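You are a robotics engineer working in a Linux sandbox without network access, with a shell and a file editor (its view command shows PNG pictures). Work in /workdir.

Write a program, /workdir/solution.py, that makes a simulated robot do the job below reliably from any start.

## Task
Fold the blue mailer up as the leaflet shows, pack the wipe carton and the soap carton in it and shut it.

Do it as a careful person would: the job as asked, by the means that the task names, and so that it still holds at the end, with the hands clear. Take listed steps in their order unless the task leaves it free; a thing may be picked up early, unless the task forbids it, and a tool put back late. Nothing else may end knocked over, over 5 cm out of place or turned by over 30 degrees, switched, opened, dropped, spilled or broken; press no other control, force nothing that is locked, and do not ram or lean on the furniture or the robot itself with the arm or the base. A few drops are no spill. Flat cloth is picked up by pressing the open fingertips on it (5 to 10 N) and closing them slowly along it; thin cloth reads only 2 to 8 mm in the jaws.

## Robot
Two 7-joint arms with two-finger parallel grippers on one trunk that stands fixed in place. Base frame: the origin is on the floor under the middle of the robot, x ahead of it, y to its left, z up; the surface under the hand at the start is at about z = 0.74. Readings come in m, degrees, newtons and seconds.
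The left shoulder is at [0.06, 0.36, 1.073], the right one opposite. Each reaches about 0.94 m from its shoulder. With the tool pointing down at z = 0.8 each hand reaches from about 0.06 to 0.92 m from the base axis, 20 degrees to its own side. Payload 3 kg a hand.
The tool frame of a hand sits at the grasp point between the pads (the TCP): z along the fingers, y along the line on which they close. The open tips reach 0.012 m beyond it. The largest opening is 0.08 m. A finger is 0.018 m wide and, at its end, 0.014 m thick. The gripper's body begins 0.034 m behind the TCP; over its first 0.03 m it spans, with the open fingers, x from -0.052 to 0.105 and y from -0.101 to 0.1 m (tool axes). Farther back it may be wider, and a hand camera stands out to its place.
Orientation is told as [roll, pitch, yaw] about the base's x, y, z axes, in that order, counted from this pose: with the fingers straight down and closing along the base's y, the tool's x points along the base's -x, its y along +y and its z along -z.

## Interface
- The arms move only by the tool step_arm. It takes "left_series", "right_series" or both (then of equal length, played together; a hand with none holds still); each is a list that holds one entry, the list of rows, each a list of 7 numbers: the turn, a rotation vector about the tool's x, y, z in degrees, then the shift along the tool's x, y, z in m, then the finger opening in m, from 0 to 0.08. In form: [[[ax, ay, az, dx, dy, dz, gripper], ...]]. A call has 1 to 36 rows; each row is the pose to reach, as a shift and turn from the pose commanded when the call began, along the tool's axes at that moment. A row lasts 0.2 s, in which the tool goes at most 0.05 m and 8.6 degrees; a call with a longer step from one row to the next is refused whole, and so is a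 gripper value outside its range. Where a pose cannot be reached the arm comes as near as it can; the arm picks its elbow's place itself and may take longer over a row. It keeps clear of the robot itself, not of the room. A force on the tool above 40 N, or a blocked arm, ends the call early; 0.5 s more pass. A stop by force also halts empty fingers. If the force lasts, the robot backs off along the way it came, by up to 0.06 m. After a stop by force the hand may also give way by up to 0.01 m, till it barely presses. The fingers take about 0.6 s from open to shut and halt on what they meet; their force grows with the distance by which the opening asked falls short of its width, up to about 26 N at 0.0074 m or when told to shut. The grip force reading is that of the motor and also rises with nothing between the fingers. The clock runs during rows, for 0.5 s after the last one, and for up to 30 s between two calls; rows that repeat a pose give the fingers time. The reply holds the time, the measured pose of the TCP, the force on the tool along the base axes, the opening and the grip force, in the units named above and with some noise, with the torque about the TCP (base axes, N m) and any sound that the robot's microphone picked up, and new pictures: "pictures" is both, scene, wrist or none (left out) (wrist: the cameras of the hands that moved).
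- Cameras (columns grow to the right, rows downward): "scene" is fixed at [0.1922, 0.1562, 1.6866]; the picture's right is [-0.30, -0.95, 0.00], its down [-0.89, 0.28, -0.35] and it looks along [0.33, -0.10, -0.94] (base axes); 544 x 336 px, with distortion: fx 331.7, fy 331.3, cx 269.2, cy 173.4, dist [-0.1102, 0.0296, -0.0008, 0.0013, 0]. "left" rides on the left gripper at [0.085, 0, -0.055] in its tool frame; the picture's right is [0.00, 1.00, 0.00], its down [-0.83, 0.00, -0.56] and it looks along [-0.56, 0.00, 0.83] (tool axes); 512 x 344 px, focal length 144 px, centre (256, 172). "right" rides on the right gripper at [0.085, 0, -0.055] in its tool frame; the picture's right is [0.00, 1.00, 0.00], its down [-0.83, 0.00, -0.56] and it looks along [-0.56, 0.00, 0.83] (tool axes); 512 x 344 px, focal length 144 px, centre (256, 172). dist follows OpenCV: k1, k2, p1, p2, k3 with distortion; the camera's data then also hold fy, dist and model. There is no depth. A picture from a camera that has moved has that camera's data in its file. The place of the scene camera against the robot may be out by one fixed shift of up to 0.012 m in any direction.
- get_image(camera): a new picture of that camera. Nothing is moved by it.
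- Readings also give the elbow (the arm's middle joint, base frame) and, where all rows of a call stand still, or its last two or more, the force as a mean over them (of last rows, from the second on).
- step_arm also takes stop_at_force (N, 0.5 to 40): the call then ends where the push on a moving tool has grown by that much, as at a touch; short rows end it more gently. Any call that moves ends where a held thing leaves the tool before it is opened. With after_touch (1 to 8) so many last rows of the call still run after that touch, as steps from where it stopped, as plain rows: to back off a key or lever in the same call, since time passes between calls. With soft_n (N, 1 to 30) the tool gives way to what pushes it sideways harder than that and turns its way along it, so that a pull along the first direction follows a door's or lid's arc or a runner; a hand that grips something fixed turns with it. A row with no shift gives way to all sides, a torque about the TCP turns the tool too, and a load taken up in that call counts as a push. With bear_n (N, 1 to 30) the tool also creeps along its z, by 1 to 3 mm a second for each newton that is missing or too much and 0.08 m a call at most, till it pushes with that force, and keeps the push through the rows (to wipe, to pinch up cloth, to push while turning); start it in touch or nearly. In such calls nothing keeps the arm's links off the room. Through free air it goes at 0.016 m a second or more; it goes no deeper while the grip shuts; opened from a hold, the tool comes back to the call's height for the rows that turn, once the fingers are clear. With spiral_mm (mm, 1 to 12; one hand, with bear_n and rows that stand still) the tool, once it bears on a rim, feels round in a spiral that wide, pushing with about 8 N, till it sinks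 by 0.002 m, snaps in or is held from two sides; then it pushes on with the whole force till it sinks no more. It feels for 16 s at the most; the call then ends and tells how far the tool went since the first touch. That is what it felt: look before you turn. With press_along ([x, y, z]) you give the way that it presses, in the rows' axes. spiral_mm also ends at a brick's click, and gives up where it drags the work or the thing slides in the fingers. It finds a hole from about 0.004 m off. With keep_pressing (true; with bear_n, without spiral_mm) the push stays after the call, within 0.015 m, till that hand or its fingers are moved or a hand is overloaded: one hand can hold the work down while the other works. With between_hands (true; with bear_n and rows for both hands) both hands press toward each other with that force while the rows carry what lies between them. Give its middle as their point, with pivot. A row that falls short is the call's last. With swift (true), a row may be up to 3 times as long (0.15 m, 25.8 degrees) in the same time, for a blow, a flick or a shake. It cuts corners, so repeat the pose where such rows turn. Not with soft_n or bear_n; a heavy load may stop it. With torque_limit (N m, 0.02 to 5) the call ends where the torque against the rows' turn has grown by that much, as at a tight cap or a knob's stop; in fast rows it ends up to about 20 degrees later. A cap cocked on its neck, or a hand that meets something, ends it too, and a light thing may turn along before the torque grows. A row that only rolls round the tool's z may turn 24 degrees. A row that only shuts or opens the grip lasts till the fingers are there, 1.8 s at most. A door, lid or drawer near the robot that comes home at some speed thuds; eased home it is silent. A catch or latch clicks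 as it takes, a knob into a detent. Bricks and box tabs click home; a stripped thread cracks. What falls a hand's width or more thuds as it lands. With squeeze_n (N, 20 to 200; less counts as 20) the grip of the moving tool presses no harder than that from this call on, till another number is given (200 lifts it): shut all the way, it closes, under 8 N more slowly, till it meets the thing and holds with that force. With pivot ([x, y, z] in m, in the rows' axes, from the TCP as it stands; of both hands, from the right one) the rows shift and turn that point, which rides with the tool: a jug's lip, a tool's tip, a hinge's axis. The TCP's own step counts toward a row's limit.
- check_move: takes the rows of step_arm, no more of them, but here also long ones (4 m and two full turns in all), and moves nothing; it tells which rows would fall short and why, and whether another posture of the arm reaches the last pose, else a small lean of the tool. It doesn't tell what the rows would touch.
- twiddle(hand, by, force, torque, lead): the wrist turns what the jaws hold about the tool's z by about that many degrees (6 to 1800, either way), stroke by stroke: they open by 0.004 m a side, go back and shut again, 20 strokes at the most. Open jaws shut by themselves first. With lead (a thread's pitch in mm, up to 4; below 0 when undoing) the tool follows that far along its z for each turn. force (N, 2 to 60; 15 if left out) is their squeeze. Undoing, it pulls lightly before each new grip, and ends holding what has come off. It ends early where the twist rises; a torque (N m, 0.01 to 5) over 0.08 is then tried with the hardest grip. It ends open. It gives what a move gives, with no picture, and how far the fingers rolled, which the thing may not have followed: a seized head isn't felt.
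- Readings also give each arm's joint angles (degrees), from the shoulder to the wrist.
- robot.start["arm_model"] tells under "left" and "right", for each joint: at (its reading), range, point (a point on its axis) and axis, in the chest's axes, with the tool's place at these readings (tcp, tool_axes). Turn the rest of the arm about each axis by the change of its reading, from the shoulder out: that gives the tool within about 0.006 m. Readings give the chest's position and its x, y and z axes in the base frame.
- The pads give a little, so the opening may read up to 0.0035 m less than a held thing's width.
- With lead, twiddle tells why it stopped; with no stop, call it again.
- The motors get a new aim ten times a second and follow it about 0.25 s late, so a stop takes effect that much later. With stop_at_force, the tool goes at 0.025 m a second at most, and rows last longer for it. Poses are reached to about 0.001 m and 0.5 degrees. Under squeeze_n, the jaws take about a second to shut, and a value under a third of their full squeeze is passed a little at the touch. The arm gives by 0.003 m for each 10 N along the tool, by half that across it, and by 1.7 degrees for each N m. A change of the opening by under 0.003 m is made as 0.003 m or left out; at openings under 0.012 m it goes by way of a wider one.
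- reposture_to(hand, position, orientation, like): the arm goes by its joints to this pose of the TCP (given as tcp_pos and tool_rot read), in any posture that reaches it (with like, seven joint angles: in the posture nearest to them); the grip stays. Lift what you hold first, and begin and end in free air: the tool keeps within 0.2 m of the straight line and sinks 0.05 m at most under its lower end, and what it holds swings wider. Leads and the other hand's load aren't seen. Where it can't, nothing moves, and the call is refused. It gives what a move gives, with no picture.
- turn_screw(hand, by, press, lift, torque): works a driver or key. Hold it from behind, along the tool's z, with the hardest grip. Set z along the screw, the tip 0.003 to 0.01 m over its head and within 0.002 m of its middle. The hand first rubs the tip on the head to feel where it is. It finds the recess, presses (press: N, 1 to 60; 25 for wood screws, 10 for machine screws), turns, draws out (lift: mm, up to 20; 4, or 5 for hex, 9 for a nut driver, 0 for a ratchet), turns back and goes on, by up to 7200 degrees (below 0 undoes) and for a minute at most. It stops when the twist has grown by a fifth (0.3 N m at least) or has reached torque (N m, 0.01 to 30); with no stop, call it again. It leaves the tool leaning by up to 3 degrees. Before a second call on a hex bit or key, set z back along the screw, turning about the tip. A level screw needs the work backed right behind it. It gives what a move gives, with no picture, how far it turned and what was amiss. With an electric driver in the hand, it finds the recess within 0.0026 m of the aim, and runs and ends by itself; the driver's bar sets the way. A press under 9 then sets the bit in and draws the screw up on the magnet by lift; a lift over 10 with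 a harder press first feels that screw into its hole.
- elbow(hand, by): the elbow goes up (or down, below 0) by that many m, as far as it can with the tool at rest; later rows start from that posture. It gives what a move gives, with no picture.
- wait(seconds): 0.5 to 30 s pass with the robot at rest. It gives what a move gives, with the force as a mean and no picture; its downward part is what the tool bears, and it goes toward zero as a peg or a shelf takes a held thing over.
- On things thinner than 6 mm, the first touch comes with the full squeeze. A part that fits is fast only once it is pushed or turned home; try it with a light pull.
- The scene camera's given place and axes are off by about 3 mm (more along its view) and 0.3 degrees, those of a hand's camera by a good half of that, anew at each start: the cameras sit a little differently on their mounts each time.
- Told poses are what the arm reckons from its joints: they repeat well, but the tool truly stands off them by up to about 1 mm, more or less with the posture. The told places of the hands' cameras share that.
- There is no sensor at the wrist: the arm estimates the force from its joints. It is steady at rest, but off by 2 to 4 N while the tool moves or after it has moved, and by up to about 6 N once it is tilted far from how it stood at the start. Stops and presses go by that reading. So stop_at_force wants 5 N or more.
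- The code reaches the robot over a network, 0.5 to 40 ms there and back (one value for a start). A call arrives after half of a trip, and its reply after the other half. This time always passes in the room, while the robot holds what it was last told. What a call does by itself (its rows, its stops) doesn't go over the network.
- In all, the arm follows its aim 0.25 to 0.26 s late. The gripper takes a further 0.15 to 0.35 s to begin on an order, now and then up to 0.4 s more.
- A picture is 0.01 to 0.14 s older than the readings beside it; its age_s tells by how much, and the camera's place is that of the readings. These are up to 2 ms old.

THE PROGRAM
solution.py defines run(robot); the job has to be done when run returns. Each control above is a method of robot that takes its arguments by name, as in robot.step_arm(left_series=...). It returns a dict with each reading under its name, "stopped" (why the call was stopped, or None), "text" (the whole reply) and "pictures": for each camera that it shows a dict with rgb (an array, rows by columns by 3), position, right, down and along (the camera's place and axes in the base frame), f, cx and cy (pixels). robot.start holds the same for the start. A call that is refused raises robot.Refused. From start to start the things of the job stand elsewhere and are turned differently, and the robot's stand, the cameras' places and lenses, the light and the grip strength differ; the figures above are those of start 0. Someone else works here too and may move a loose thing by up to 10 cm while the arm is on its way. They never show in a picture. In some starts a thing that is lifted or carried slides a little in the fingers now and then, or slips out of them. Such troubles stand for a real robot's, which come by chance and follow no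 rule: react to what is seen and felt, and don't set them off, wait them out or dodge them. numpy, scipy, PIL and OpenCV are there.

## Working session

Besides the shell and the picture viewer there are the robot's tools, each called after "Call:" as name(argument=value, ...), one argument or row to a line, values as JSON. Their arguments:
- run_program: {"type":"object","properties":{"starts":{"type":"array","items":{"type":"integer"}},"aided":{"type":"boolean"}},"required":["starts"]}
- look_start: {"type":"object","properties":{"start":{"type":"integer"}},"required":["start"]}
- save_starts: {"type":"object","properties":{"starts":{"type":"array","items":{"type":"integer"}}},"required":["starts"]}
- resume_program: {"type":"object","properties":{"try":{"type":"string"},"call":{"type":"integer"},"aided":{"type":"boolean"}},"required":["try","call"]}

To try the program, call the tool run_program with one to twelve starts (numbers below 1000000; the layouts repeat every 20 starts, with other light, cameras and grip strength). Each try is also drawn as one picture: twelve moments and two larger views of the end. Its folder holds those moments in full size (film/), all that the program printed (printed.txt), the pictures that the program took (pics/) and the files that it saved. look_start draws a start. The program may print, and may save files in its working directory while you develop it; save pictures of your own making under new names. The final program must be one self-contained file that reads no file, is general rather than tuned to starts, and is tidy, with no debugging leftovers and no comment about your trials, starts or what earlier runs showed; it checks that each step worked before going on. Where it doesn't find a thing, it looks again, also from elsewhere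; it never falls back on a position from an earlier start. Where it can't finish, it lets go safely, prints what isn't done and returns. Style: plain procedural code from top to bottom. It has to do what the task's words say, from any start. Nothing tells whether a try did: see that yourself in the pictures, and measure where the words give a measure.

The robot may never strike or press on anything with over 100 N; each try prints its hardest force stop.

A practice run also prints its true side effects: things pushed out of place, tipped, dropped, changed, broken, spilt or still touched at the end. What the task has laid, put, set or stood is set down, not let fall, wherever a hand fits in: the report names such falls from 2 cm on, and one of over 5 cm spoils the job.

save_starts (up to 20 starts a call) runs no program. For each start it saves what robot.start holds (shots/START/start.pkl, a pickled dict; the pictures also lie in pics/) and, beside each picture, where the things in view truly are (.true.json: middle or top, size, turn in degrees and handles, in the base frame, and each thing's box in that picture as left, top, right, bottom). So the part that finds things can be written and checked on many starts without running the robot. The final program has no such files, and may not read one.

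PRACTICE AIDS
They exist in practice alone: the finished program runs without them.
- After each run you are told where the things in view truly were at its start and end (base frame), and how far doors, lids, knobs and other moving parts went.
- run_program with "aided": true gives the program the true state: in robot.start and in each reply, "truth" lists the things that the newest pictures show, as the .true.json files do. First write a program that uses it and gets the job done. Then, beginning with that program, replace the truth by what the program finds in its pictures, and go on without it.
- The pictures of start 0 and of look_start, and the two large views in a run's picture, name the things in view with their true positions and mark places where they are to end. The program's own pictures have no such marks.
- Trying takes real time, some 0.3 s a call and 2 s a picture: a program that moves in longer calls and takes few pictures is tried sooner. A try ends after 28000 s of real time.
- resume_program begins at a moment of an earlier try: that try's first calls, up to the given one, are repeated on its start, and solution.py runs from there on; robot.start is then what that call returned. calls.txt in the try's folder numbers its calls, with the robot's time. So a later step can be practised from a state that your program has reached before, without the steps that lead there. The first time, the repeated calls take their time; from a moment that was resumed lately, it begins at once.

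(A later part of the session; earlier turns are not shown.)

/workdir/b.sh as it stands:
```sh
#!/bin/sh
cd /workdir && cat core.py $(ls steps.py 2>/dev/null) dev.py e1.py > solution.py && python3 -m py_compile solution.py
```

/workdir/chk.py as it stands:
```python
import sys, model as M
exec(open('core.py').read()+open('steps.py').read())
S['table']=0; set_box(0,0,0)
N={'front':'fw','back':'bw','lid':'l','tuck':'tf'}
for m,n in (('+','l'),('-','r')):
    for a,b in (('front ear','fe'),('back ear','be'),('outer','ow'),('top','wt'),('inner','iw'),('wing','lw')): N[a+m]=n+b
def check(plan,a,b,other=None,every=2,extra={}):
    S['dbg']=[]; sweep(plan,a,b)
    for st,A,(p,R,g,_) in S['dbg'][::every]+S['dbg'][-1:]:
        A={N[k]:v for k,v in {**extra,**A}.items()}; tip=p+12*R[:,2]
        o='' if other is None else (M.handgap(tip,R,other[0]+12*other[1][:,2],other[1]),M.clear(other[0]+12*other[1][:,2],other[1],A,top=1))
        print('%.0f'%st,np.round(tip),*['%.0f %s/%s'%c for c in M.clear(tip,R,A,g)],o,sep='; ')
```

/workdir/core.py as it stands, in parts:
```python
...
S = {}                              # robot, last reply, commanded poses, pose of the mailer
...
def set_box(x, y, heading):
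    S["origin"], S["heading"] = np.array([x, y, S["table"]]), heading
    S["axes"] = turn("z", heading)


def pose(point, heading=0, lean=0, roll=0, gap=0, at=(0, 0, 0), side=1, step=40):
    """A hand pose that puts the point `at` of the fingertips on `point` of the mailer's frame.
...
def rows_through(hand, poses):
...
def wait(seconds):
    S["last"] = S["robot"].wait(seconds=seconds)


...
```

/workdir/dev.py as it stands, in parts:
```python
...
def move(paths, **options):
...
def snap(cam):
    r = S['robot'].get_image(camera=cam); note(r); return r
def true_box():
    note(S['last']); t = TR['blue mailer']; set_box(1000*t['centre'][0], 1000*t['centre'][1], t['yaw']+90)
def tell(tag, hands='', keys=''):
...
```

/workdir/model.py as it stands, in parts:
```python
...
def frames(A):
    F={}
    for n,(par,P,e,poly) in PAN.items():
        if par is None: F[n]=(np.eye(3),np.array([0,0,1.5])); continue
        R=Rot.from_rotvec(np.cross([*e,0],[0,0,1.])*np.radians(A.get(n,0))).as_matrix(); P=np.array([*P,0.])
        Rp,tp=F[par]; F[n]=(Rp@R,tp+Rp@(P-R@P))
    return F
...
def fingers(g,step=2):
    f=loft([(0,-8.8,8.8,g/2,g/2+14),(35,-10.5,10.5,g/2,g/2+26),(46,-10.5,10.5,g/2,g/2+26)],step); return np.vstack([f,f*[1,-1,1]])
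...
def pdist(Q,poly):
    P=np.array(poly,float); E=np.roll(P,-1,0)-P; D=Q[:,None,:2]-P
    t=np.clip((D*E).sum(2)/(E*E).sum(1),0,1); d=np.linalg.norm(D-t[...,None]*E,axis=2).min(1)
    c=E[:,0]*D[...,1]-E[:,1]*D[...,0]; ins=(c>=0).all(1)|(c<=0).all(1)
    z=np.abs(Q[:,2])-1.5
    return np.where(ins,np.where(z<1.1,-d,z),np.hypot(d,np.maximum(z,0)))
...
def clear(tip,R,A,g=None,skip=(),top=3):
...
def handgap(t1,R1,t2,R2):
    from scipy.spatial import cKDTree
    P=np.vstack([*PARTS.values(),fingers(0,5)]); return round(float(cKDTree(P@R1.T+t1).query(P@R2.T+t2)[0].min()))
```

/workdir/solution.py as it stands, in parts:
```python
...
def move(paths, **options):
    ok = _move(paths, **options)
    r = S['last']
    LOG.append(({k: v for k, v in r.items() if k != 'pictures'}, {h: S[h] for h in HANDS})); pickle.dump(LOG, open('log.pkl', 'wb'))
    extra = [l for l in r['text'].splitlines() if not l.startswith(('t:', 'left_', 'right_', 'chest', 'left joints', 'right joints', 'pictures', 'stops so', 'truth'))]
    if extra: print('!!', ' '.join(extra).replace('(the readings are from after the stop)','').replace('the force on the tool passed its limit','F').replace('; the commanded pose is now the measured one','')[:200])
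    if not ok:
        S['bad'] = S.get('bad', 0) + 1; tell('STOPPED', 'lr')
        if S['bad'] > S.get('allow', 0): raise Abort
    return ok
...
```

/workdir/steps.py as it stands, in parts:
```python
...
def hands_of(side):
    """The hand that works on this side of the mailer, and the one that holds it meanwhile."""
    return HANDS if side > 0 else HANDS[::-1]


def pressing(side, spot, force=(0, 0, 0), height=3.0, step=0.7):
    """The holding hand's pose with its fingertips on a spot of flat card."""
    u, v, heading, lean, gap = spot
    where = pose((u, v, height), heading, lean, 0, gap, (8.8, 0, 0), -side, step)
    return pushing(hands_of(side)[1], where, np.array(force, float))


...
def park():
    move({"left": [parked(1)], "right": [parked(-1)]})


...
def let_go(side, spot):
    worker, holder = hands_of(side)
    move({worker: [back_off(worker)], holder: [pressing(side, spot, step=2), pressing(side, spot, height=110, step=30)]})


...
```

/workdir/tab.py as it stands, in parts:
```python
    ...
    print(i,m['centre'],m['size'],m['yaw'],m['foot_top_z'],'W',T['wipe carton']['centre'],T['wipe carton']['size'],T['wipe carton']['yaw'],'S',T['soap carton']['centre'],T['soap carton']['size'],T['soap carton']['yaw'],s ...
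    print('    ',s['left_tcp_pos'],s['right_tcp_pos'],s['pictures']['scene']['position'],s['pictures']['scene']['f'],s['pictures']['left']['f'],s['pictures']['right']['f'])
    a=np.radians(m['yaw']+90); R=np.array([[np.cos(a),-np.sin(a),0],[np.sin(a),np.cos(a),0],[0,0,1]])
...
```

```bash
cd /workdir && python3 - <<'EOF'
import re
s=open('steps.py').read()
s+='''

def route(points, side, gap=0, step=8):
    """Poses from rows of u, v, z, heading, lean and roll."""
    return [pose(p[:3], *p[3:], gap=gap, side=side, step=step) for p in points]


BACK_EAR = [(114, 141, 30, -60, 38, -13), (76, 149, 35, -41, 33, -23), (46, 143, 26, -28, 31, -27),
            (15, 122, 24, -28, 24, -13), (12, 101, 29, -6, 11, -4), (22, 66, 33, 22, 9, -10)]
FRONT_EAR = [(-92, 141, 14, -5, 22, -8), (-62, 148, 16, -3, 15, -11), (-42, 144, 18, -2, 5, -14),
             (-20, 126, 24, 0, 0, -10), (-10, 103, 22, 3, -9, -5), (-26, 71, 16, 10, -11, 0)]


def fold_ears(side, spot):
    worker, holder = hands_of(side)
    k = "lr"[side < 0]  # DEV
    move({worker: route([(100, 230, 130, -60, 38, -13), (118, 195, 45, -60, 38, -13)], side, step=35),
          holder: [pressing(side, spot, height=60, step=40), pressing(side, spot, height=16, step=30)]})
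    move({worker: route(BACK_EAR[:1], side), holder: [pressing(side, spot, height=6, step=3), pressing(side, spot), pressing(side, spot, (0, 0, -22))]})
    for p in BACK_EAR[1:]:
        move({worker: route([p], side)})
        tell("be", k, f"fw bw {k}be box")  # DEV
    wait(5)
    tell("held", k, f"fw bw {k}be box")  # DEV
    move({worker: route(BACK_EAR[4:2:-1] + [(15, 150, 30, -28, 24, -13)], side, step=12)
          + route([(-10, 190, 90, -10, 20, -10), (-95, 200, 60, -5, 22, -8), (-95, 185, 20, -5, 22, -8)], side, step=30) + route(FRONT_EAR[:1], side, step=15)})
    tell("free", k, f"fw bw {k}be {k}fe box")  # DEV
    for p in FRONT_EAR[1:]:
        move({worker: route([p], side)})
        tell("fe", k, f"fw bw {k}fe {k}be box")  # DEV
    wait(5)
    tell("held", k, f"fw bw {k}fe {k}be box")  # DEV
    move({worker: route(FRONT_EAR[4:2:-1] + [(-20, 150, 30, 0, 0, -10)], side, step=12)})
    let_go(side, spot)
    tell("free", "", f"fw bw {k}be {k}fe box")  # DEV
'''
open('steps.py','w').write(s)
s=open('chk.py').read()
s+='''
def along(poses,n=3):
    S['left']=poses[0][:3]; out=[poses[0][:3]]
    for p in poses[1:]:
        d=max(np.linalg.norm(p[0]-S['left'][0]),1e-3)
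        out+=rows_through('left',[(*p[:3],d/n)]); S['left']=p[:3]
    return out
def follow(poses,A,name=None,n=3,other=None,top=3):
    A=dict(A)
    for p,R,g in along(poses,n):
        tip=p+12*R[:,2]; W=M.fingers(g,2)@R.T+tip
        while name:
            Rp,t=M.frames(A)[name]; Q=(W-t)@Rp; d=M.pdist(Q*[1,1,0],M.PAN[name][3]); m=(d<=0)&(Q[:,2]>-1.5)&(Q[:,2]<25)
            if not m.any() or A.get(name,0)>175: break
            A[name]=A.get(name,0)+1
        o='' if other is None else M.handgap(tip,R,other[0]+12*other[1][:,2],other[1])
        print(A.get(name),np.round(tip),*['%.0f %s/%s'%c for c in M.clear(tip,R,A,g,skip=(name,),top=top)],o,sep='; ')
'''
open('chk.py','w').write(s)
EOF
python3 - <<'EOF'
exec(open('/workdir/chk.py').read())
o=pressing(1,(0,190,-90,20,75))
follow(route([(100, 230, 130, -60, 38, -13), (118, 195, 45, -60, 38, -13)]+BACK_EAR,1),dict(fw=79,bw=80),'lbe',2,o)
print()
follow(route([(15, 150, 30, -28, 24, -13),(-10, 190, 90, -10, 20, -10), (-95, 200, 60, -5, 22, -8), (-95, 185, 20, -5, 22, -8)]+FRONT_EAR,1),dict(fw=81,bw=77,lbe=84),'lfe',2,o)
print(M.clear(o[0]+12*o[1][:,2],o[1],dict(fw=81,bw=77),top=4))
EOF
```

```text
None; [100. 230. 130.]; 114 cam/table; 138 body/table; 180 block/table; 381
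None; [109. 212.  88.]; 72 cam/table; 95 body/table; 138 block/table; 353
None; [118. 195.  45.]; 30 cam/table; 53 body/table; 95 block/table; 329
None; [116. 168.  38.]; 22 cam/table; 32 body/llw; 35 cam/liw; 301
None; [114. 141.  30.]; 14 body/llw; 14 cam/table; 18 body/lbe; 274
None; [101. 144.  32.]; 16 block/llw; 16 body/llw; 17 cam/table; 270
11; [ 89. 146.  33.]; 10 block/llw; 20 cam/table; 21 cam/liw; 268
22; [ 76. 149.  35.]; 5 block/llw; 23 cam/liw; 23 cam/table; 267
36; [ 61. 146.  30.]; 5 block/llw; 16 cam/liw; 18 fing/low; 258
48; [ 46. 143.  26.]; 12 cam/liw; 13 fing/low; 14 body/table; 250
68; [ 31. 132.  25.]; 14 fing/low; 18 block/llw; 21 cam/liw; 226
85; [ 15. 122.  24.]; 5 cam/lfe; 14 fing/low; 20 body/fw; 203
91; [ 15. 117.  25.]; 2 cam/lfe; 17 fing/low; 22 fing/base; 188
97; [ 14. 112.  26.]; 3 cam/lfe; 19 fing/low; 21 body/lbe; 175
104; [ 13. 106.  28.]; 4 cam/lfe; 12 cam/fw; 21 fing/low; 164
110; [ 12. 101.  29.]; 9 cam/lfe; 9 cam/fw; 21 body/lbe; 155
119; [14. 92. 30.]; 8 cam/fw; 9 cam/lfe; 22 block/llw; 147
127; [17. 83. 31.]; 7 cam/fw; 9 cam/lfe; 19 block/l; 138
136; [19. 75. 32.]; 8 cam/fw; 16 block/l; 19 block/llw; 130
143; [22. 66. 33.]; 9 cam/fw; 15 block/l; 17 body/l; 125

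None; [ 15. 150.  30.]; 20 fing/low; 21 fing/lwt; 22 fing/liw; 232
None; [  7. 163.  50.]; 62 cam/table; 66 body/table; 103 block/table; 241
None; [ -2. 177.  70.]; 86 cam/table; 88 body/table; 123 block/table; 252
None; [-10. 190.  90.]; 108 cam/table; 111 body/table; 143 block/table; 265
None; [-52. 195.  75.]; 92 cam/table; 97 body/table; 129 block/table; 269
None; [-95. 200.  60.]; 76 cam/table; 83 body/table; 114 block/table; 280
None; [-95. 192.  40.]; 56 cam/table; 63 body/table; 94 block/table; 270
None; [-95. 185.  20.]; 31 fing/liw; 33 fing/low; 34 body/lfe; 262
None; [-94. 163.  17.]; 26 fing/low; 27 body/lfe; 27 fing/liw; 241
None; [-92. 141.  14.]; 19 block/lfe; 21 fing/low; 21 body/lfe; 220
1; [-77. 145.  15.]; 8 body/lfe; 11 body/fw; 13 fing/low; 217
22; [-62. 148.  16.]; 7 body/lfe; 8 body/fw; 9 fing/low; 216
43; [-52. 146.  17.]; 7 body/lfe; 9 body/fw; 9 fing/low; 212
56; [-42. 144.  18.]; 8 body/lfe; 11 fing/low; 14 fing/lwt; 209
73; [-31. 135.  21.]; 8 body/lfe; 15 fing/low; 23 fing/lwt; 197
84; [-20. 126.  24.]; 10 body/lfe; 19 fing/low; 20 fing/lbe; 186
99; [-15. 115.  23.]; 8 block/lbe; 12 body/lfe; 13 fing/lbe; 172
110; [-10. 103.  22.]; 1 block/lbe; 7 body/lbe; 8 fing/lbe; 157
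127; [-18.  87.  19.]; -4 block/lbe; 12 body/lbe; 12 body/lfe; 139
144; [-26.  71.  16.]; 7 block/lbe; 11 fing/base; 13 body/lfe; 120
[(24.1, 'body', 'rfe'), (24.2, 'body', 'rbe'), (28.8, 'cam', 'table'), (43.8, 'body', 'table')]
```

```bash
cd /workdir && python3 - <<'EOF'
s=open('steps.py').read()
s=s.replace("(76, 149, 35, -41, 33, -23), (46, 143, 26, -28, 31, -27)","(76, 150, 33, -40, 34, -24), (46, 143, 26, -28, 31, -27)")
s=s.replace("(15, 122, 24, -28, 24, -13), (12, 101, 29, -6, 11, -4)","(15, 122, 28, -22, 18, -13), (12, 101, 30, -6, 11, -4)")
s=s.replace("(-20, 126, 24, 0, 0, -10), (-10, 103, 22, 3, -9, -5), (-26, 71, 16, 10, -11, 0)","(-20, 126, 24, 0, 0, -10), (-12, 103, 27, 3, -3, -7), (-26, 71, 21, 10, -10, 0)")
open('steps.py','w').write(s)
EOF
cat > e1.py <<'EOF'

def trial():
    set_box(414,50,.4)
    fold_ears(1,(0,180,-90,20,75))
    park(); snap('right'); snap('left'); tell('C1','','fw bw lfe lbe box'); true_box()
    fold_ears(-1,(0,150,-90,20,75))
    park(); snap('right'); snap('left'); tell('C2','','fw bw lfe lbe rfe rbe box'); snap('scene')
EOF
./b.sh
```

```text
(no output)
```

Call:
resume_program(
  try="runs/028_start2",
  call=56,
  aided=true,
)

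```text
start 2: the program ran to its end; ended at 147 s after 6 calls; force stops 0; side effects: mailer left back ear is still touched; mailer right side is still touched; picture: runs/029_start2/film.png
truly, at the start (base frame, m): blue mailer middle [0.413, 0.049, 0.741], turned -89.0 degrees; wipe carton middle [0.625, 0.256, 0.749], turned 5.0 degrees; blue mailer inside top [0.417, 0.049, 0.743], turned -89.0 degrees; soap carton middle [0.554, -0.228, 0.749], turned -51.0 degrees; blue mailer left lid wing middle [0.603, 0.166, 0.741], turned to 0.0 degrees (shut 90.0, open 0.0); blue mailer left back ear middle [0.506, 0.178, 0.741], turned to 0.0 degrees (shut 90.0, open 0.0); blue mailer left wall top middle [0.411, 0.219, 0.741], turned to 0.0 degrees (shut 90.0, open 0.0); blue mailer left inner wall middle [0.411, 0.253, 0.741], turned to 0.0 degrees (shut 90.0, open 0.0); blue mailer left outer wall middle [0.412, 0.184, 0.741], turned to 0.0 degrees (shut 90.0, open 0.0); blue mailer lid middle [0.603, 0.051, 0.741], turned to 0.0 degrees (shut 90.0, open 0.0); blue mailer back wall middle [0.509, 0.05, 0.741], turned to -0.0 degrees (shut 90.0, open 0.0); yellow t-shirt middle [0.521, 0.45, 0.772], its own corners (two of the hem, then the upper outer ends) [[0.442, 0.445, 0.741], [0.514, 0.454, 0.741], [0.57, 0.351, 0.741], [0.466, 0.526, 0.741]], the middle of its top edge [0.605, 0.427, 0.745], 20% lying open; blue mailer tuck flap middle [0.693, 0.052, 0.741], turned to -0.0 degrees (shut 90.0, open 0.0); blue mailer left front ear middle [0.318, 0.177, 0.741], turned to -0.0 degrees (shut 90.0, open 0.0); mailer leaflet middle [0.835, 0.014, 0.873], turned -92.0 degrees; blue mailer right lid wing middle [0.605, -0.065, 0.741], turned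 to 0.0 degrees (shut 90.0, open 0.0)
truly, at the end (base frame, m): blue mailer middle [0.41, 0.026, 0.741], turned -89.0 degrees; wipe carton middle [0.625, 0.256, 0.749], turned 5.0 degrees; blue mailer inside top [0.414, 0.026, 0.743], turned -89.0 degrees; soap carton middle [0.554, -0.228, 0.749], turned -51.0 degrees; blue mailer right wall top middle [0.413, -0.144, 0.742], turned to 0.3 degrees (shut 90.0, open 0.0); blue mailer right outer wall middle [0.412, -0.109, 0.741], turned to -0.0 degrees (shut 90.0, open 0.0); blue mailer left back ear middle [0.454, 0.141, 0.776], turned to 59.5 degrees (shut 90.0, open 0.0); blue mailer left outer wall middle [0.408, 0.161, 0.742], turned to 0.0 degrees (shut 90.0, open 0.0); blue mailer right inner wall middle [0.413, -0.178, 0.742], turned to 0.5 degrees (shut 90.0, open 0.0); blue mailer left wall top middle [0.408, 0.196, 0.742], turned to -0.3 degrees (shut 90.0, open 0.0); blue mailer right back ear middle [0.482, -0.101, 0.771], turned to -1.2 degrees (shut 90.0, open 0.0); blue mailer left inner wall middle [0.407, 0.23, 0.742], turned to 0.3 degrees (shut 90.0, open 0.0); blue mailer right front ear middle [0.342, -0.103, 0.771], turned to -1.2 degrees (shut 90.0, open 0.0); blue mailer left front ear middle [0.338, 0.154, 0.771], turned to -1.2 degrees (shut 90.0, open 0.0); blue mailer left lid wing middle [0.495, 0.143, 0.866], turned to 0.0 degrees (shut 90.0, open 0.0); blue mailer right lid wing middle [0.498, -0.088, 0.866], turned to 1.3 degrees (shut 90.0, open 0.0)
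truly, parts that move: blue mailer left lid wing turns from 90 (shut) to 0 (open) degrees: 0 at the start, 0 to 0 on the way, 0 at the end; blue mailer left back ear turns from 90 (shut) to 0 (open) degrees: 0 at the start, -3.4 to 81.2 on the way, 59.5 at the end; blue mailer left wall top turns from 90 (shut) to 0 (open) degrees: 0 at the start, -0.3 to 0 on the way, -0.3 at the end; blue mailer left inner wall turns from 90 (shut) to 0 (open) degrees: 0 at the start, 0 to 0.3 on the way, 0.3 at the end; blue mailer left outer wall turns from 90 (shut) to 0 (open) degrees: 0 at the start, 0 to 0 on the way, 0 at the end; blue mailer lid turns from 90 (shut) to 0 (open) degrees: 0 at the start, 0 to 13.5 on the way, 1.3 at the end; blue mailer back wall turns from 90 (shut) to 0 (open) degrees: -0 at the start, -0 to 136.8 on the way, 87.6 at the end; blue mailer tuck flap turns from 90 (shut) to 0 (open) degrees: -0 at the start, -0 to 1.9 on the way, 1.5 at the end
be L [ 76.3 151.   34. ] e [0.3 1.  0.9] F [ 2  3 -1] w0.0 fw=None bw=None lbe=13.4 box [0 0 2] -0.4 0
be L [ 45.7 144.1  27.2] e [-0.3  1.1  1.2] F [1 4 0] w0.0 fw=None bw=None lbe=41.6 box [-1  0  2] -0.4 0
be L [ 15.7 123.   28.7] e [0.6 1.1 0.7] F [-2  3  0] w0.0 fw=None bw=87.6 lbe=81.2 box [-1  0  2] 0.6 0
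!! the left forearm leant on something, up to 42 N hardest press of base, trunk or arm so far: 40 N stopped in row 3 (left hand): the arm was blocked (forearm on something outside)
STOPPED L [ 21.4 119.2  33.7] e [0. 0. 0.] F [0 3 0] w0.0 R [   0.  -175.7    6.1] e [0. 0. 0.] F [1 0 4] w75.0
```

View /workdir/runs/029_start2/film.png

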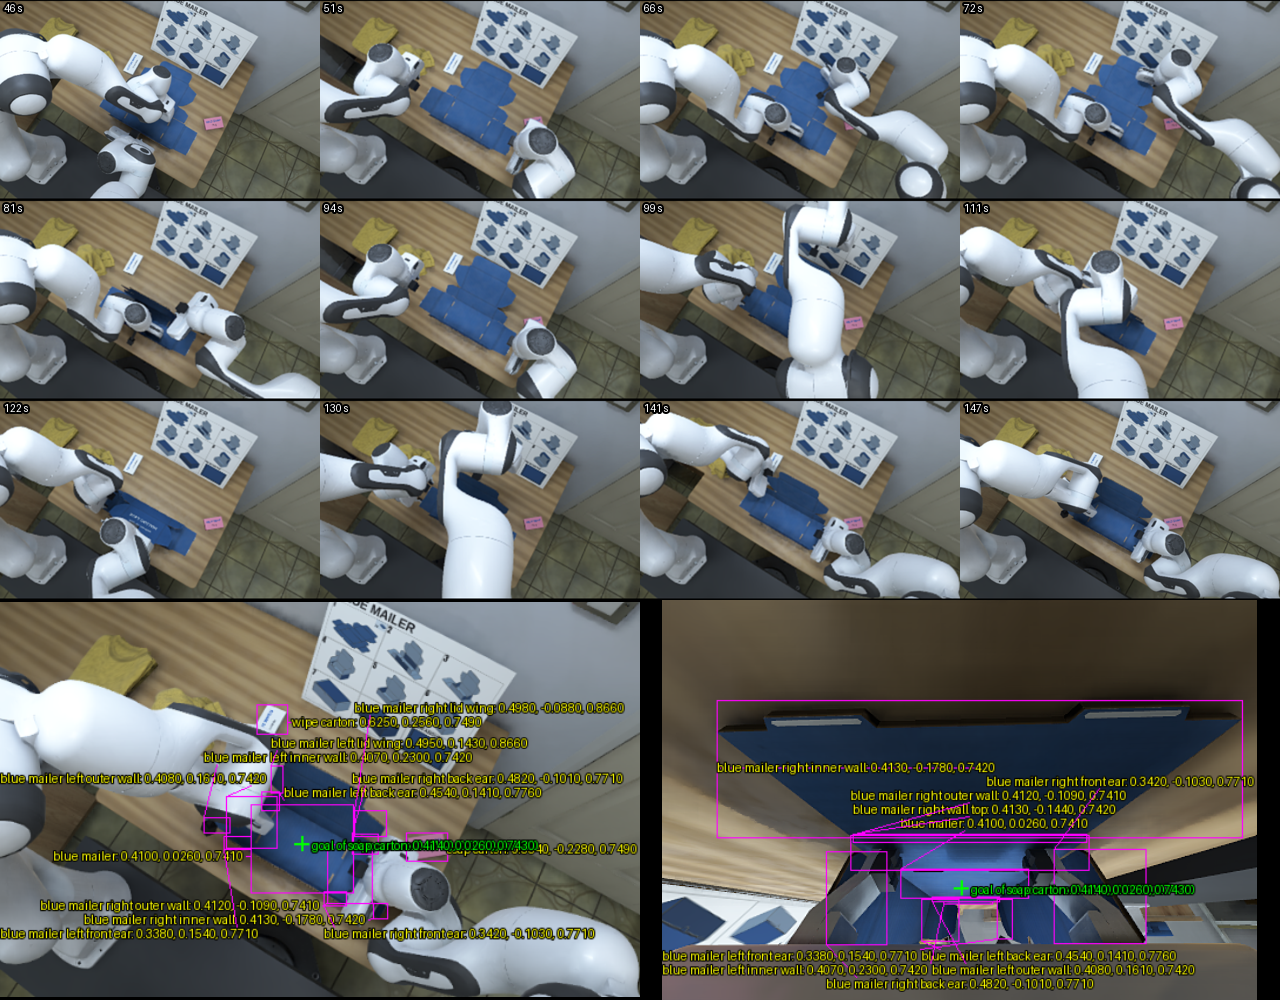

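```bash
cd /workdir && cat kin.py; python3 - <<'EOF'
import pickle
L=pickle.load(open('/workdir/runs/029_start2/log.pkl','rb'))
for r,c in L: print(r['t'],r['left_joint angles'],r['left_elbow'],r['right_joint angles'],r['right_elbow'])
s=pickle.load(open('/workdir/shots/2/start.pkl','rb'))
print(s['arm_model'])
EOF
```

```text
import numpy as np, pickle
from scipy.spatial.transform import Rotation as Rot
np.set_printoptions(precision=3,suppress=True,linewidth=200)
AM=pickle.load(open('/workdir/shots/0/start.pkl','rb'))['arm_model']; CH=np.array([0,0,1.073])
def rodr(a,t):
    K=np.array([[0,-a[2],a[1]],[a[2],0,-a[0]],[-a[1],a[0],0]]); return np.eye(3)+np.sin(t)*K+(1-np.cos(t))*K@K
def fk(h,q):
    m=AM[h]; R=np.eye(3); t=CH.copy(); P=[];A=[]
    for i in range(7):
        a=np.array(m['axis'][i]); a/=np.linalg.norm(a); p=np.array(m['point'][i])
        P.append(R@p+t); A.append(R@a)
        Q=rodr(a,np.radians(q[i]-m['at'][i])); t=t+R@(p-Q@p); R=R@Q
    return R@np.array(m['tcp'])+t, R@np.array(m['tool_axes']).T, np.array(P), np.array(A)
def jac(P,A,p): return np.vstack([np.cross(A,p-P).T,A.T])
if __name__=='__main__':
    for h,q,Fs in (('left',[18.6, 33.9, 16.3, 122.6, 4.9, 43.2, -149.6],[(9.7,.4,5.7),(-1,1.3,12.7)]),('right',[36.8, 26.5, 18.1, 142.9, -33.7, 14.2, 85.2],[(-15.7,-2.4,3.4),(-10.3,-1.8,1.9)])):
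        p,R,P,A=fk(h,q); print(p)
        J=jac(P,A,p); Jt=jac(P,A,p+.012*R[:,2])
        for K in ([600,600,600,600,250,150,50],[600]*4+[100]*3,[1000,1000,1000,1000,250,100,50]):
            C=J@np.diag(1/np.array(K))@Jt[:3].T
            for F in Fs: print(h,K,F,1000*C[:3]@F,np.degrees(C[3:]@F))
135.9 [-3.2, 23.2, 8.8, 136.6, 77.3, 35.9, -130.4] [0.2599, 0.359, 1.3311] [162.7, -30.2, -139.9, 153.6, -2.1, -3.8, -70.4] [0.28, -0.3729, 1.314]
140.8 [0.4, 26.5, 12.8, 134.7, 84.3, 31.2, -131.9] [0.273, 0.34, 1.3201] [160.7, -35.8, -148.6, 147.3, -57.4, -2.7, -26.0] [0.303, -0.3991, 1.288]
142.4 [-1.1, 22.6, 13.7, 141.3, 92.4, 32.0, -123.6] [0.2559, 0.3439, 1.3341] [160.7, -35.9, -148.5, 147.3, -57.4, -2.7, -26.0] [0.3031, -0.3998, 1.2879]
143.9 [0.2, 21.3, 15.6, 145.2, 106.8, 29.1, -124.8] [0.2489, 0.3371, 1.3378] [160.5, -35.9, -148.4, 147.3, -57.5, -2.6, -26.1] [0.3031, -0.3998, 1.2879]
146.2 [11.6, 21.4, 19.9, 142.1, 122.0, 4.0, -116.3] [0.2379, 0.2951, 1.3389] [160.4, -35.9, -148.3, 147.3, -57.5, -2.5, -26.2] [0.3031, -0.3998, 1.2879]
147.2 [17.0, 22.4, 16.9, 138.6, 128.6, -1.8, -113.9] [0.2379, 0.281, 1.335] [161.2, -35.2, -149.2, 147.8, -57.2, -3.0, -25.3] [0.3011, -0.3981, 1.2909]
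{'left': {'at': [9.05, 0.97, 6.12, 127.7, -0.14, 51.32, 15.28], 'range': [[-164.0, 164.0], [-99.0, 99.0], [-164.0, 164.0], [6.0, 174.0], [-164.0, 164.0], [-33.0, 179.0], [-209.0, 119.0]], 'point': [[0.06, 0.36, 0.0], [0.06, 0.36, 0.0], [0.0653, 0.3592, 0.316], [0.1449, 0.3376, 0.3146], [0.484, 0.2453, 0.1391], [0.484, 0.2453, 0.1391], [0.5689, 0.2222, 0.0321]], 'axis': [[0.0, 0.0, -1.0], [0.1573, 0.9875, 0.0], [-0.0168, 0.0027, -0.9999], [0.2616, 0.9652, -0.0018], [-0.7533, 0.2054, 0.6247], [0.2631, 0.9648, 0.0001], [-0.0003, 0.0, 1.0]], 'slides': [False, False, False, False, False, False, False], 'tcp': [0.5689, 0.2222, -0.0679], 'tool_axes': [[-1.0, -0.0005, -0.0003], [-0.0005, 1.0, 0.0], [0.0003, 0.0, -1.0]]}, 'right': {'at': [5.62, -0.67, 4.88, 119.41, 0.06, 61.19, 10.48], 'range': [[-164.0, 164.0], [-99.0, 99.0], [-164.0, 164.0], [6.0, 174.0], [-164.0, 164.0], [-33.0, 179.0], [-209.0, 119.0]], 'point': [[0.06, -0.36, 0.0], [0.06, -0.36, 0.0], [0.0563, -0.3604, 0.316], [0.1374, -0.3453, 0.3169], [0.5075, -0.2768, 0.2046], [0.5075, -0.2768, 0.2046], [0.5941, -0.2608, 0.0977]], 'axis': [[0.0, 0.0, 1.0], [-0.098, 0.9952, 0.0], [-0.0116, -0.0011, 0.9999], [-0.1823, 0.9832, -0.001], [0.8621, 0.1594, -0.481], [-0.1818, 0.9833, -0.0001], [0.001, 0.0001, -1.0]], 'slides': [False, False, False, False, False, False, False], 'tcp': [0.5943, -0.2608, -0.0023], 'tool_axes': [[-1.0, 0.0001, -0.001], [0.0, 1.0, 0.0001], [0.001, 0.0001, -1.0]]}}
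```

```bash
cd /workdir && cat > ikfit.py <<'EOF'
import numpy as np, pickle, kin, sys, io, contextlib
from scipy.spatial.transform import Rotation as Rot
def replay(run):
    """regenerate the rows of a logged run"""
    L=pickle.load(open(f'runs/{run}/log.pkl','rb')); g={}
    exec(open(f'runs/{run}/solution.py').read().replace("pickle.dump(LOG, open('log.pkl', 'wb'))","pass"),g)
    return L
for run in sys.argv[1:]:
    for r,c in pickle.load(open(f'runs/{run}/log.pkl','rb')):
        print(r['t'],np.round(r['left_joint angles']).astype(int),np.round(r['right_joint angles']).astype(int),np.round(r['right_tcp_pos'],2),np.round(r['right_tool_rot']).astype(int))
EOF
python3 ikfit.py 028_start2; head -3 runs/028_start2/calls.txt
```

```text
51.1 [ -7 -18  20 167  12  31 -87] [ 97 -43 -81 156 -59  51 -25] [ 0.4 -0.2  0.9] [ 0  0 91]
54.5 [  0  11  40 147 -24  24  63] [ 159  -57 -123   96  -56   59   81] [ 0.67 -0.07  0.85] [  0  -2 -25]
58.0 [ 16  28  20 141 -49  15  82] [ 160  -70 -124   92  -69   56   85] [ 0.67 -0.07  0.75] [  1  -2 -25]
61.3 [ 16  28  20 141 -49  15  82] [ 159  -69 -124   94  -70   55   86] [ 0.66 -0.07  0.75] [  1  -2 -25]
65.9 [ 16  28  20 141 -50  14  83] [ 159  -69 -124   94  -70   55   87] [ 0.66 -0.07  0.75] [  1  -2 -25]
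67.4 [ 16  28  20 141 -50  14  83] [ 164  -75 -118   85  -74   75   87] [ 0.66 -0.07  0.76] [-11  -2 -25]
68.3 [ 16  28  20 141 -50  14  83] [ 163  -75 -118   85  -74   75   76] [ 0.66 -0.07  0.76] [-11   0 -14]
70.1 [ 16  28  20 141 -50  14  83] [ 156  -76 -112   90  -72   71   63] [ 0.66 -0.07  0.79] [-2  4 -4]
71.8 [ 16  28  20 141 -50  14  83] [ 148  -76 -107   98  -72   66   44] [ 0.65 -0.07  0.82] [ 8  0 15]
73.5 [ 16  28  20 141 -50  14  83] [ 140  -77 -104  107  -77   58   21] [ 0.64 -0.07  0.85] [  9 -13  41]
74.4 [ 16  28  20 141 -50  14  83] [ 138  -79 -102  110  -78   57   12] [ 0.63 -0.07  0.86] [  9 -17  50]
81.2 [ 16  28  20 141 -50  14  83] [ 118  -76 -100  140  -82   38   -8] [ 0.48 -0.07  0.91] [  1 -35  81]
89.0 [ 16  28  20 141 -50  14  83] [ 135  -75 -104  113  -70   49   -3] [ 0.62 -0.07  0.87] [ 10 -22  61]
91.3 [  0   9  42 148 -20  24  60] [128 -72 -96 116 -64  55  -6] [ 0.62 -0.1   0.94] [ 10 -22  61]
94.1 [ -6 -19  19 167  12  31 -87] [101 -62 -84 155 -72  67 -17] [ 0.4 -0.2  0.9] [ 0  0 91]
99.2 [   6    7   12  157   62   20 -132] [ 54  50 -38  61  29  77  20] [0.7  0.04 1.01] [0 0 0]
104.5 [   3   20   16  151   78   14 -149] [ 54  59 -34  68  33  62  17] [0.7  0.04 0.86] [0 0 0]
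107.6 [   3   20   16  151   78   14 -149] [ 71  36 -42  96  28  58  20] [0.6  0.04 0.95] [0 0 0]
111.3 [   3   20   16  151   78   14 -149] [ 94  16 -50 120  16  50  35] [0.46 0.05 0.97] [ 0 -1  0]
113.8 [   3   20   16  151   78   14 -149] [105   6 -48 140   3  34  55] [0.34 0.05 0.92] [ 1 -3  0]
115.3 [   3   20   16  151   78   14 -149] [108  10 -47 144   8  27  55] [0.3  0.05 0.88] [ 0 -4  0]
127.5 [   3   20   16  151   78   14 -149] [ 73  35 -43  97  28  59  21] [0.59 0.04 0.95] [0 0 0]
129.9 [   5   -4   11  161   50   26 -119] [ 75  30 -47  93  23  67  23] [0.59 0.04 1.03] [0 0 0]
132.7 [ -6 -18  19 166  11  31 -87] [ 73 -17 -53 160 -26  33 -47] [ 0.39 -0.2   0.9 ] [ 0  0 90]
1 4.9 s step_arm
2 5.0 s get_image
3 5.0 s get_image
```

```bash
cd /workdir && cat > ikfit.py <<'EOF'
import numpy as np, pickle, kin, sys, io, contextlib
from scipy.spatial.transform import Rotation as Rot
def segments(run):
    L=pickle.load(open(f'runs/{run}/log.pkl','rb')); out=[]
    for (r0,c0),(r1,c1) in zip(L,L[1:]):
        for h in ('left','right'):
            q0,q1=np.array(r0[h+'_joint angles']),np.array(r1[h+'_joint angles'])
            if abs(q1-q0).max()>3: out.append((h,q0,q1,r1['t']-r0['t']))
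    return out
g={}; exec(open('core.py').read(),g)
def nullv(h,q):
    p,R,P,A=kin.fk(h,q); J=kin.jac(P,A,p); return np.linalg.svd(J)[2][-1]
def track(h,q0,q1,W=np.ones(7),n=30):
    p0,R0=kin.fk(h,q0)[:2]; p1,R1=kin.fk(h,q1)[:2]
    a0,a1=g['attitude'](h,R0),g['attitude'](h,R1); q=q0.copy()
    for t in list(np.linspace(0,1,n)[1:])+[1,1]:
        pt=p0+(p1-p0)*t; Rt=g['turn']('ZYX',a0+(a1-a0)*t)@g['DOWN']
        p,R,P,A=kin.fk(h,q); J=kin.jac(P,A,p)
        e=np.r_[pt-p,Rot.from_matrix(Rt@R.T).as_rotvec()]
        q=q+np.degrees(W*(J.T@np.linalg.solve((J*W)@J.T+1e-6*np.eye(6),e)))
    return q
if __name__=='__main__':
  for run in sys.argv[1:]:
    for h,q0,q1,dt in segments(run):
        q=track(h,q0,q1)
        print(h[0],'%.1f'%dt,np.round(q0).astype(int),np.round(q1).astype(int),np.round(q1-q).astype(int))
EOF
python3 ikfit.py 028_start2 029_start2 025_start2
```

```text
l 3.4 [ -7 -18  20 167  12  31 -87] [  0  11  40 147 -24  24  63] [ 2  0 -2  0  1  0 -1]
r 3.4 [ 97 -43 -81 156 -59  51 -25] [ 159  -57 -123   96  -56   59   81] [ -8  -8  12  -1 -13   7   5]
l 3.5 [  0  11  40 147 -24  24  63] [ 16  28  20 141 -49  15  82] [0 0 0 0 0 0 0]
r 3.5 [ 159  -57 -123   96  -56   59   81] [ 160  -70 -124   92  -69   56   85] [-4 -4  6 -1 -6  4  2]
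r 1.5 [ 159  -69 -124   94  -70   55   87] [ 164  -75 -118   85  -74   75   87] [-4 -6  7 -1 -8  6  2]
r 0.9 [ 164  -75 -118   85  -74   75   87] [ 163  -75 -118   85  -74   75   76] [0 0 0 0 0 0 0]
r 1.8 [ 163  -75 -118   85  -74   75   76] [ 156  -76 -112   90  -72   71   63] [0 0 0 0 0 0 0]
r 1.7 [ 156  -76 -112   90  -72   71   63] [ 148  -76 -107   98  -72   66   44] [0 0 0 0 0 0 0]
r 1.7 [ 148  -76 -107   98  -72   66   44] [ 140  -77 -104  107  -77   58   21] [0 0 0 0 0 0 0]
r 0.9 [ 140  -77 -104  107  -77   58   21] [ 138  -79 -102  110  -78   57   12] [ 0 -1  0  0  0  0  0]
r 6.8 [ 138  -79 -102  110  -78   57   12] [ 118  -76 -100  140  -82   38   -8] [ 1  7 -1  0  4 -6 -1]
r 7.8 [ 118  -76 -100  140  -82   38   -8] [ 135  -75 -104  113  -70   49   -3] [ 0  1 -1  0  1 -1  0]
l 2.3 [ 16  28  20 141 -50  14  83] [  0   9  42 148 -20  24  60] [ 1  0 -1  0  0  0  0]
r 2.3 [ 135  -75 -104  113  -70   49   -3] [128 -72 -96 116 -64  55  -6] [0 0 0 0 0 0 0]
l 2.8 [  0   9  42 148 -20  24  60] [ -6 -19  19 167  12  31 -87] [-1  0  2  0  1  0 -1]
r 2.8 [128 -72 -96 116 -64  55  -6] [101 -62 -84 155 -72  67 -17] [0 0 0 0 0 0 0]
l 5.1 [ -6 -19  19 167  12  31 -87] [   6    7   12  157   62   20 -132] [ 2  0 -2  0  0  0  0]
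r 5.1 [101 -62 -84 155 -72  67 -17] [ 54  50 -38  61  29  77  20] [-126  111   77    2   82   -8  -31]
l 5.3 [   6    7   12  157   62   20 -132] [   3   20   16  151   78   14 -149] [0 0 0 0 0 0 0]
r 5.3 [ 54  50 -38  61  29  77  20] [ 54  59 -34  68  33  62  17] [0 0 0 0 0 0 0]
r 3.1 [ 54  59 -34  68  33  62  17] [ 71  36 -42  96  28  58  20] [ 0  0 -1  0  0  0  0]
r 3.7 [ 71  36 -42  96  28  58  20] [ 94  16 -50 120  16  50  35] [ 1  0 -1  0  1  0  0]
r 2.5 [ 94  16 -50 120  16  50  35] [105   6 -48 140   3  34  55] [-3  0  3  0 -1  0  1]
r 1.5 [105   6 -48 140   3  34  55] [108  10 -47 144   8  27  55] [ 2  0 -2  0  1  0 -1]
r 12.2 [108  10 -47 144   8  27  55] [ 73  35 -43  97  28  59  21] [ 2  1 -2  0  2  1 -1]
l 2.4 [   3   20   16  151   78   14 -149] [   5   -4   11  161   50   26 -119] [0 0 0 0 0 0 0]
r 2.4 [ 73  35 -43  97  28  59  21] [ 75  30 -47  93  23  67  23] [0 0 0 0 0 0 0]
l 2.8 [   5   -4   11  161   50   26 -119] [ -6 -18  19 166  11  31 -87] [ 1  0 -1  0 -1  0  0]
r 2.8 [ 75  30 -47  93  23  67  23] [ 73 -17 -53 160 -26  33 -47] [0 0 0 0 0 0 0]
l 4.9 [  -3   23    9  137   77   36 -130] [   0   26   13  135   84   31 -132] [0 0 0 0 0 0 0]
r 4.9 [ 163  -30 -140  154   -2   -4  -70] [ 161  -36 -149  147  -57   -3  -26] [ -4  -3  -6  -6 -55   3  45]
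l 1.6 [   0   26   13  135   84   31 -132] [  -1   23   14  141   92   32 -124] [0 0 0 0 0 0 0]
l 1.5 [  -1   23   14  141   92   32 -124] [   0   21   16  145  107   29 -125] [0 0 0 0 0 0 0]
l 2.3 [   0   21   16  145  107   29 -125] [  12   21   20  142  122    4 -116] [0 0 0 0 0 0 0]
l 1.0 [  12   21   20  142  122    4 -116] [  17   22   17  139  129   -2 -114] [ 1  0  0  0 -1  0  1]
l 1.3 [   7   19   21  126    5   57 -155] [  12   22   24  125    7   55 -149] [0 0 0 0 0 0 0]
r 1.3 [ 23   0  26 146   0  34  49] [ 31  11  30 145  -8  27  66] [0 0 0 0 0 0 0]
l 3.6 [  12   22   24  125    7   55 -149] [  15   34   20  123    3   44 -149] [ 1  0 -1  0  1  0 -1]
r 3.6 [ 31  11  30 145  -8  27  66] [ 41  28  16 142 -24  13  77] [0 0 0 0 0 0 0]
r 1.5 [ 39  28  17 141 -24  14  75] [ 42  28  16 137 -23  25  76] [0 0 0 0 0 0 0]
r 1.7 [ 42  28  16 137 -23  25  76] [ 45  27  14 137 -24  24  82] [0 0 0 0 0 0 0]
r 0.7 [ 45  27  14 137 -24  24  82] [ 54  26   5 139 -34  19  94] [0 0 0 0 0 0 0]
r 0.7 [ 54  26   5 139 -34  19  94] [ 66  26  -5 140 -47  16 109] [0 0 0 0 0 0 0]
r 0.7 [ 66  26  -5 140 -47  16 109] [ 70  25  -9 140 -53  15 114] [0 0 0 0 0 0 0]
r 0.7 [ 70  25  -9 140 -53  15 114] [ 76  25 -16 141 -56  14 118] [ 3  0 -3  0  3 -1 -2]
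r 0.8 [ 76  25 -16 141 -56  14 118] [ 88  26 -26 142 -54  11 118] [ 8  1 -7  1  7 -3 -4]
r 0.7 [ 88  26 -26 142 -54  11 118] [ 99  28 -36 143 -52   7 118] [ 7  2 -6  1  8 -3 -6]
r 5.8 [102  28 -40 143 -50   7 116] [106  40 -50 140 -32  -2 100] [  6   3  -3   3  22  -3 -17]
r 11.3 [106  40 -50 140 -32  -2 100] [108  30 -46 145 -31   4  98] [ 0  0  0  0  1  0 -1]
l 2.5 [  15   35   20  123    3   43 -149] [  12   22   24  125    6   55 -149] [-1  0  1  0  0  0  0]
r 2.5 [108  30 -46 145 -31   4  98] [129  14 -64 150 -36  17 100] [ 3  1 -3  0  3 -1 -2]
```

```bash
cd /workdir && cat tab.py | head -30; python3 - <<'EOF'
import json,glob,numpy as np,pickle
L={}
for n in range(20):
    T={}
    for f in glob.glob(f'/workdir/shots/{n}/pics/*.true.json'):
        for t in json.load(open(f))['things']: T[t['name']]=t
    L[n]=T
    b=T.get('blue mailer')
    if b is None: print(n,'no box',list(T)); continue
    a=np.radians(b['yaw']+90); R=np.array([[np.cos(a),np.sin(a)],[-np.sin(a),np.cos(a)]])
    f=lambda k:(np.round(1000*R@(np.array(T[k]['centre'][:2])-b['centre'][:2])).astype(int).tolist(),round((T[k].get('yaw',0)-b['yaw']-90+90)%180-90)) if k in T else None
    print(n,b['centre'][:2],b['yaw']+90,'wipe',f('wipe carton'),'soap',f('soap carton'),'leaf',f('mailer leaflet'),'shirt',f('yellow t-shirt') and f('yellow t-shirt')[0],[k for k in T if 'mailer' not in k and 'carton' not in k and k!='yellow t-shirt'])
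pickle.dump(L,open('/workdir/layouts.pkl','wb'))
EOF
```

```text
import json,pickle,numpy as np
np.set_printoptions(precision=4,suppress=True,linewidth=200)
acc={}
for i in range(20):
    T={}
    for c in ('scene','left','right'):
        for t in json.load(open(f'shots/{i}/pics/000_{c}.true.json'))['things']: T[t['name']]=t
    s=pickle.load(open(f'shots/{i}/start.pkl','rb'))
    m=T['blue mailer']
    print(i,m['centre'],m['size'],m['yaw'],m['foot_top_z'],'W',T['wipe carton']['centre'],T['wipe carton']['size'],T['wipe carton']['yaw'],'S',T['soap carton']['centre'],T['soap carton']['size'],T['soap carton']['yaw'],s['chest position'],s['chest axes'][0], [k for k in T if 'mailer' not in k and 'carton' not in k])
    print('    ',s['left_tcp_pos'],s['right_tcp_pos'],s['pictures']['scene']['position'],s['pictures']['scene']['f'],s['pictures']['left']['f'],s['pictures']['right']['f'])
    a=np.radians(m['yaw']+90); R=np.array([[np.cos(a),-np.sin(a),0],[np.sin(a),np.cos(a),0],[0,0,1]])
    for k,t in T.items():
        for f in ('centre','pivot','top'):
            if f in t: acc.setdefault((k,f),[]).append(R.T@(np.array(t[f])-m['centre']))
        if 'handles' in t:
            for j,h in enumerate(t['handles']): acc.setdefault((k,'h%d'%j),[]).append(R.T@(np.array(h)-m['centre']))
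        if 'axis' in t: acc.setdefault((k,'axis'),[]).append(R.T@np.array(t['axis']))
        if 'shut_open' in t: acc.setdefault((k,'so'),[]).append(t['shut_open']+[t['now']])
for k in sorted(acc): print(k,len(acc[k]),np.mean(acc[k],0),np.std(acc[k],0))
0 [0.433, 0.154] -25.0 wipe ([179, 243], 26) soap ([294, -226], 77) leaf None shirt [-21, 372] []
1 [0.437, -0.04] 12.0 wipe ([305, 207], -87) soap ([166, -265], -8) leaf None shirt [223, 403] []
2 [0.413, 0.049] 1.0 wipe ([216, 203], 4) soap ([136, -279], -52) leaf ([421, -42], 87) shirt [115, 399] []
3 [0.379, -0.013] -4.0 wipe ([199, 242], 27) soap ([273, -221], 15) leaf ([451, 6], -86) shirt [113, 421] []
4 [0.432, -0.017] 10.0 wipe ([196, 207], 13) soap ([146, -271], -88) leaf None shirt [209, 386] []
5 [0.448, 0.064] -4.0 wipe ([166, 219], -2) soap ([253, -258], -55) leaf None shirt [96, 393] []
6 [0.433, 0.148] -29.0 wipe ([139, 255], 13) soap ([382, -171], 38) leaf None shirt None []
7 [0.411, 0.022] 0.0 wipe ([181, 201], -19) soap ([228, -263], 6) leaf None shirt [110, 378] []
8 [0.384, -0.018] -20.0 wipe ([145, 302], 35) soap ([262, -177], -26) leaf ([432, 134], -70) shirt [-14, 439] []
9 [0.39, 0.02] -6.0 wipe ([137, 259], 24) soap ([220, -221], -18) leaf None shirt [85, 441] []
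10 [0.424, -0.037] 3.0 wipe ([202, 201], -23) soap ([115, -244], 4) leaf None shirt None []
11 [0.474, 0.008] -5.0 wipe ([155, 220], -12) soap ([196, -245], -8) leaf None shirt [62, 399] []
12 [0.441, 0.17] -38.0 wipe ([139, 248], -20) soap ([398, -138], 26) leaf None shirt [-100, 339] []
13 [0.399, -0.024] -15.0 wipe ([168, 242], 17) soap ([286, -209], 0) leaf None shirt [21, 393] []
14 [0.52, 0.01] 0.0 wipe ([224, 223], 77) soap ([193, -218], 64) leaf None shirt None []
15 [0.521, 0.033] -4.0 wipe ([163, 212], 1) soap ([220, -241], -61) leaf None shirt [71, 423] []
16 [0.418, -0.028] -7.0 wipe ([142, 238], -69) soap ([168, -237], 12) leaf None shirt None []
17 [0.458, 0.027] -19.0 wipe ([118, 223], -45) soap ([273, -210], 7) leaf None shirt [-15, 389] []
18 [0.419, 0.086] -14.0 wipe ([160, 274], 58) soap ([211, -224], -2) leaf None shirt None []
19 [0.449, 0.003] -19.0 wipe ([124, 256], -69) soap ([309, -196], 9) leaf ([428, 84], -73) shirt [-14, 415] []
```

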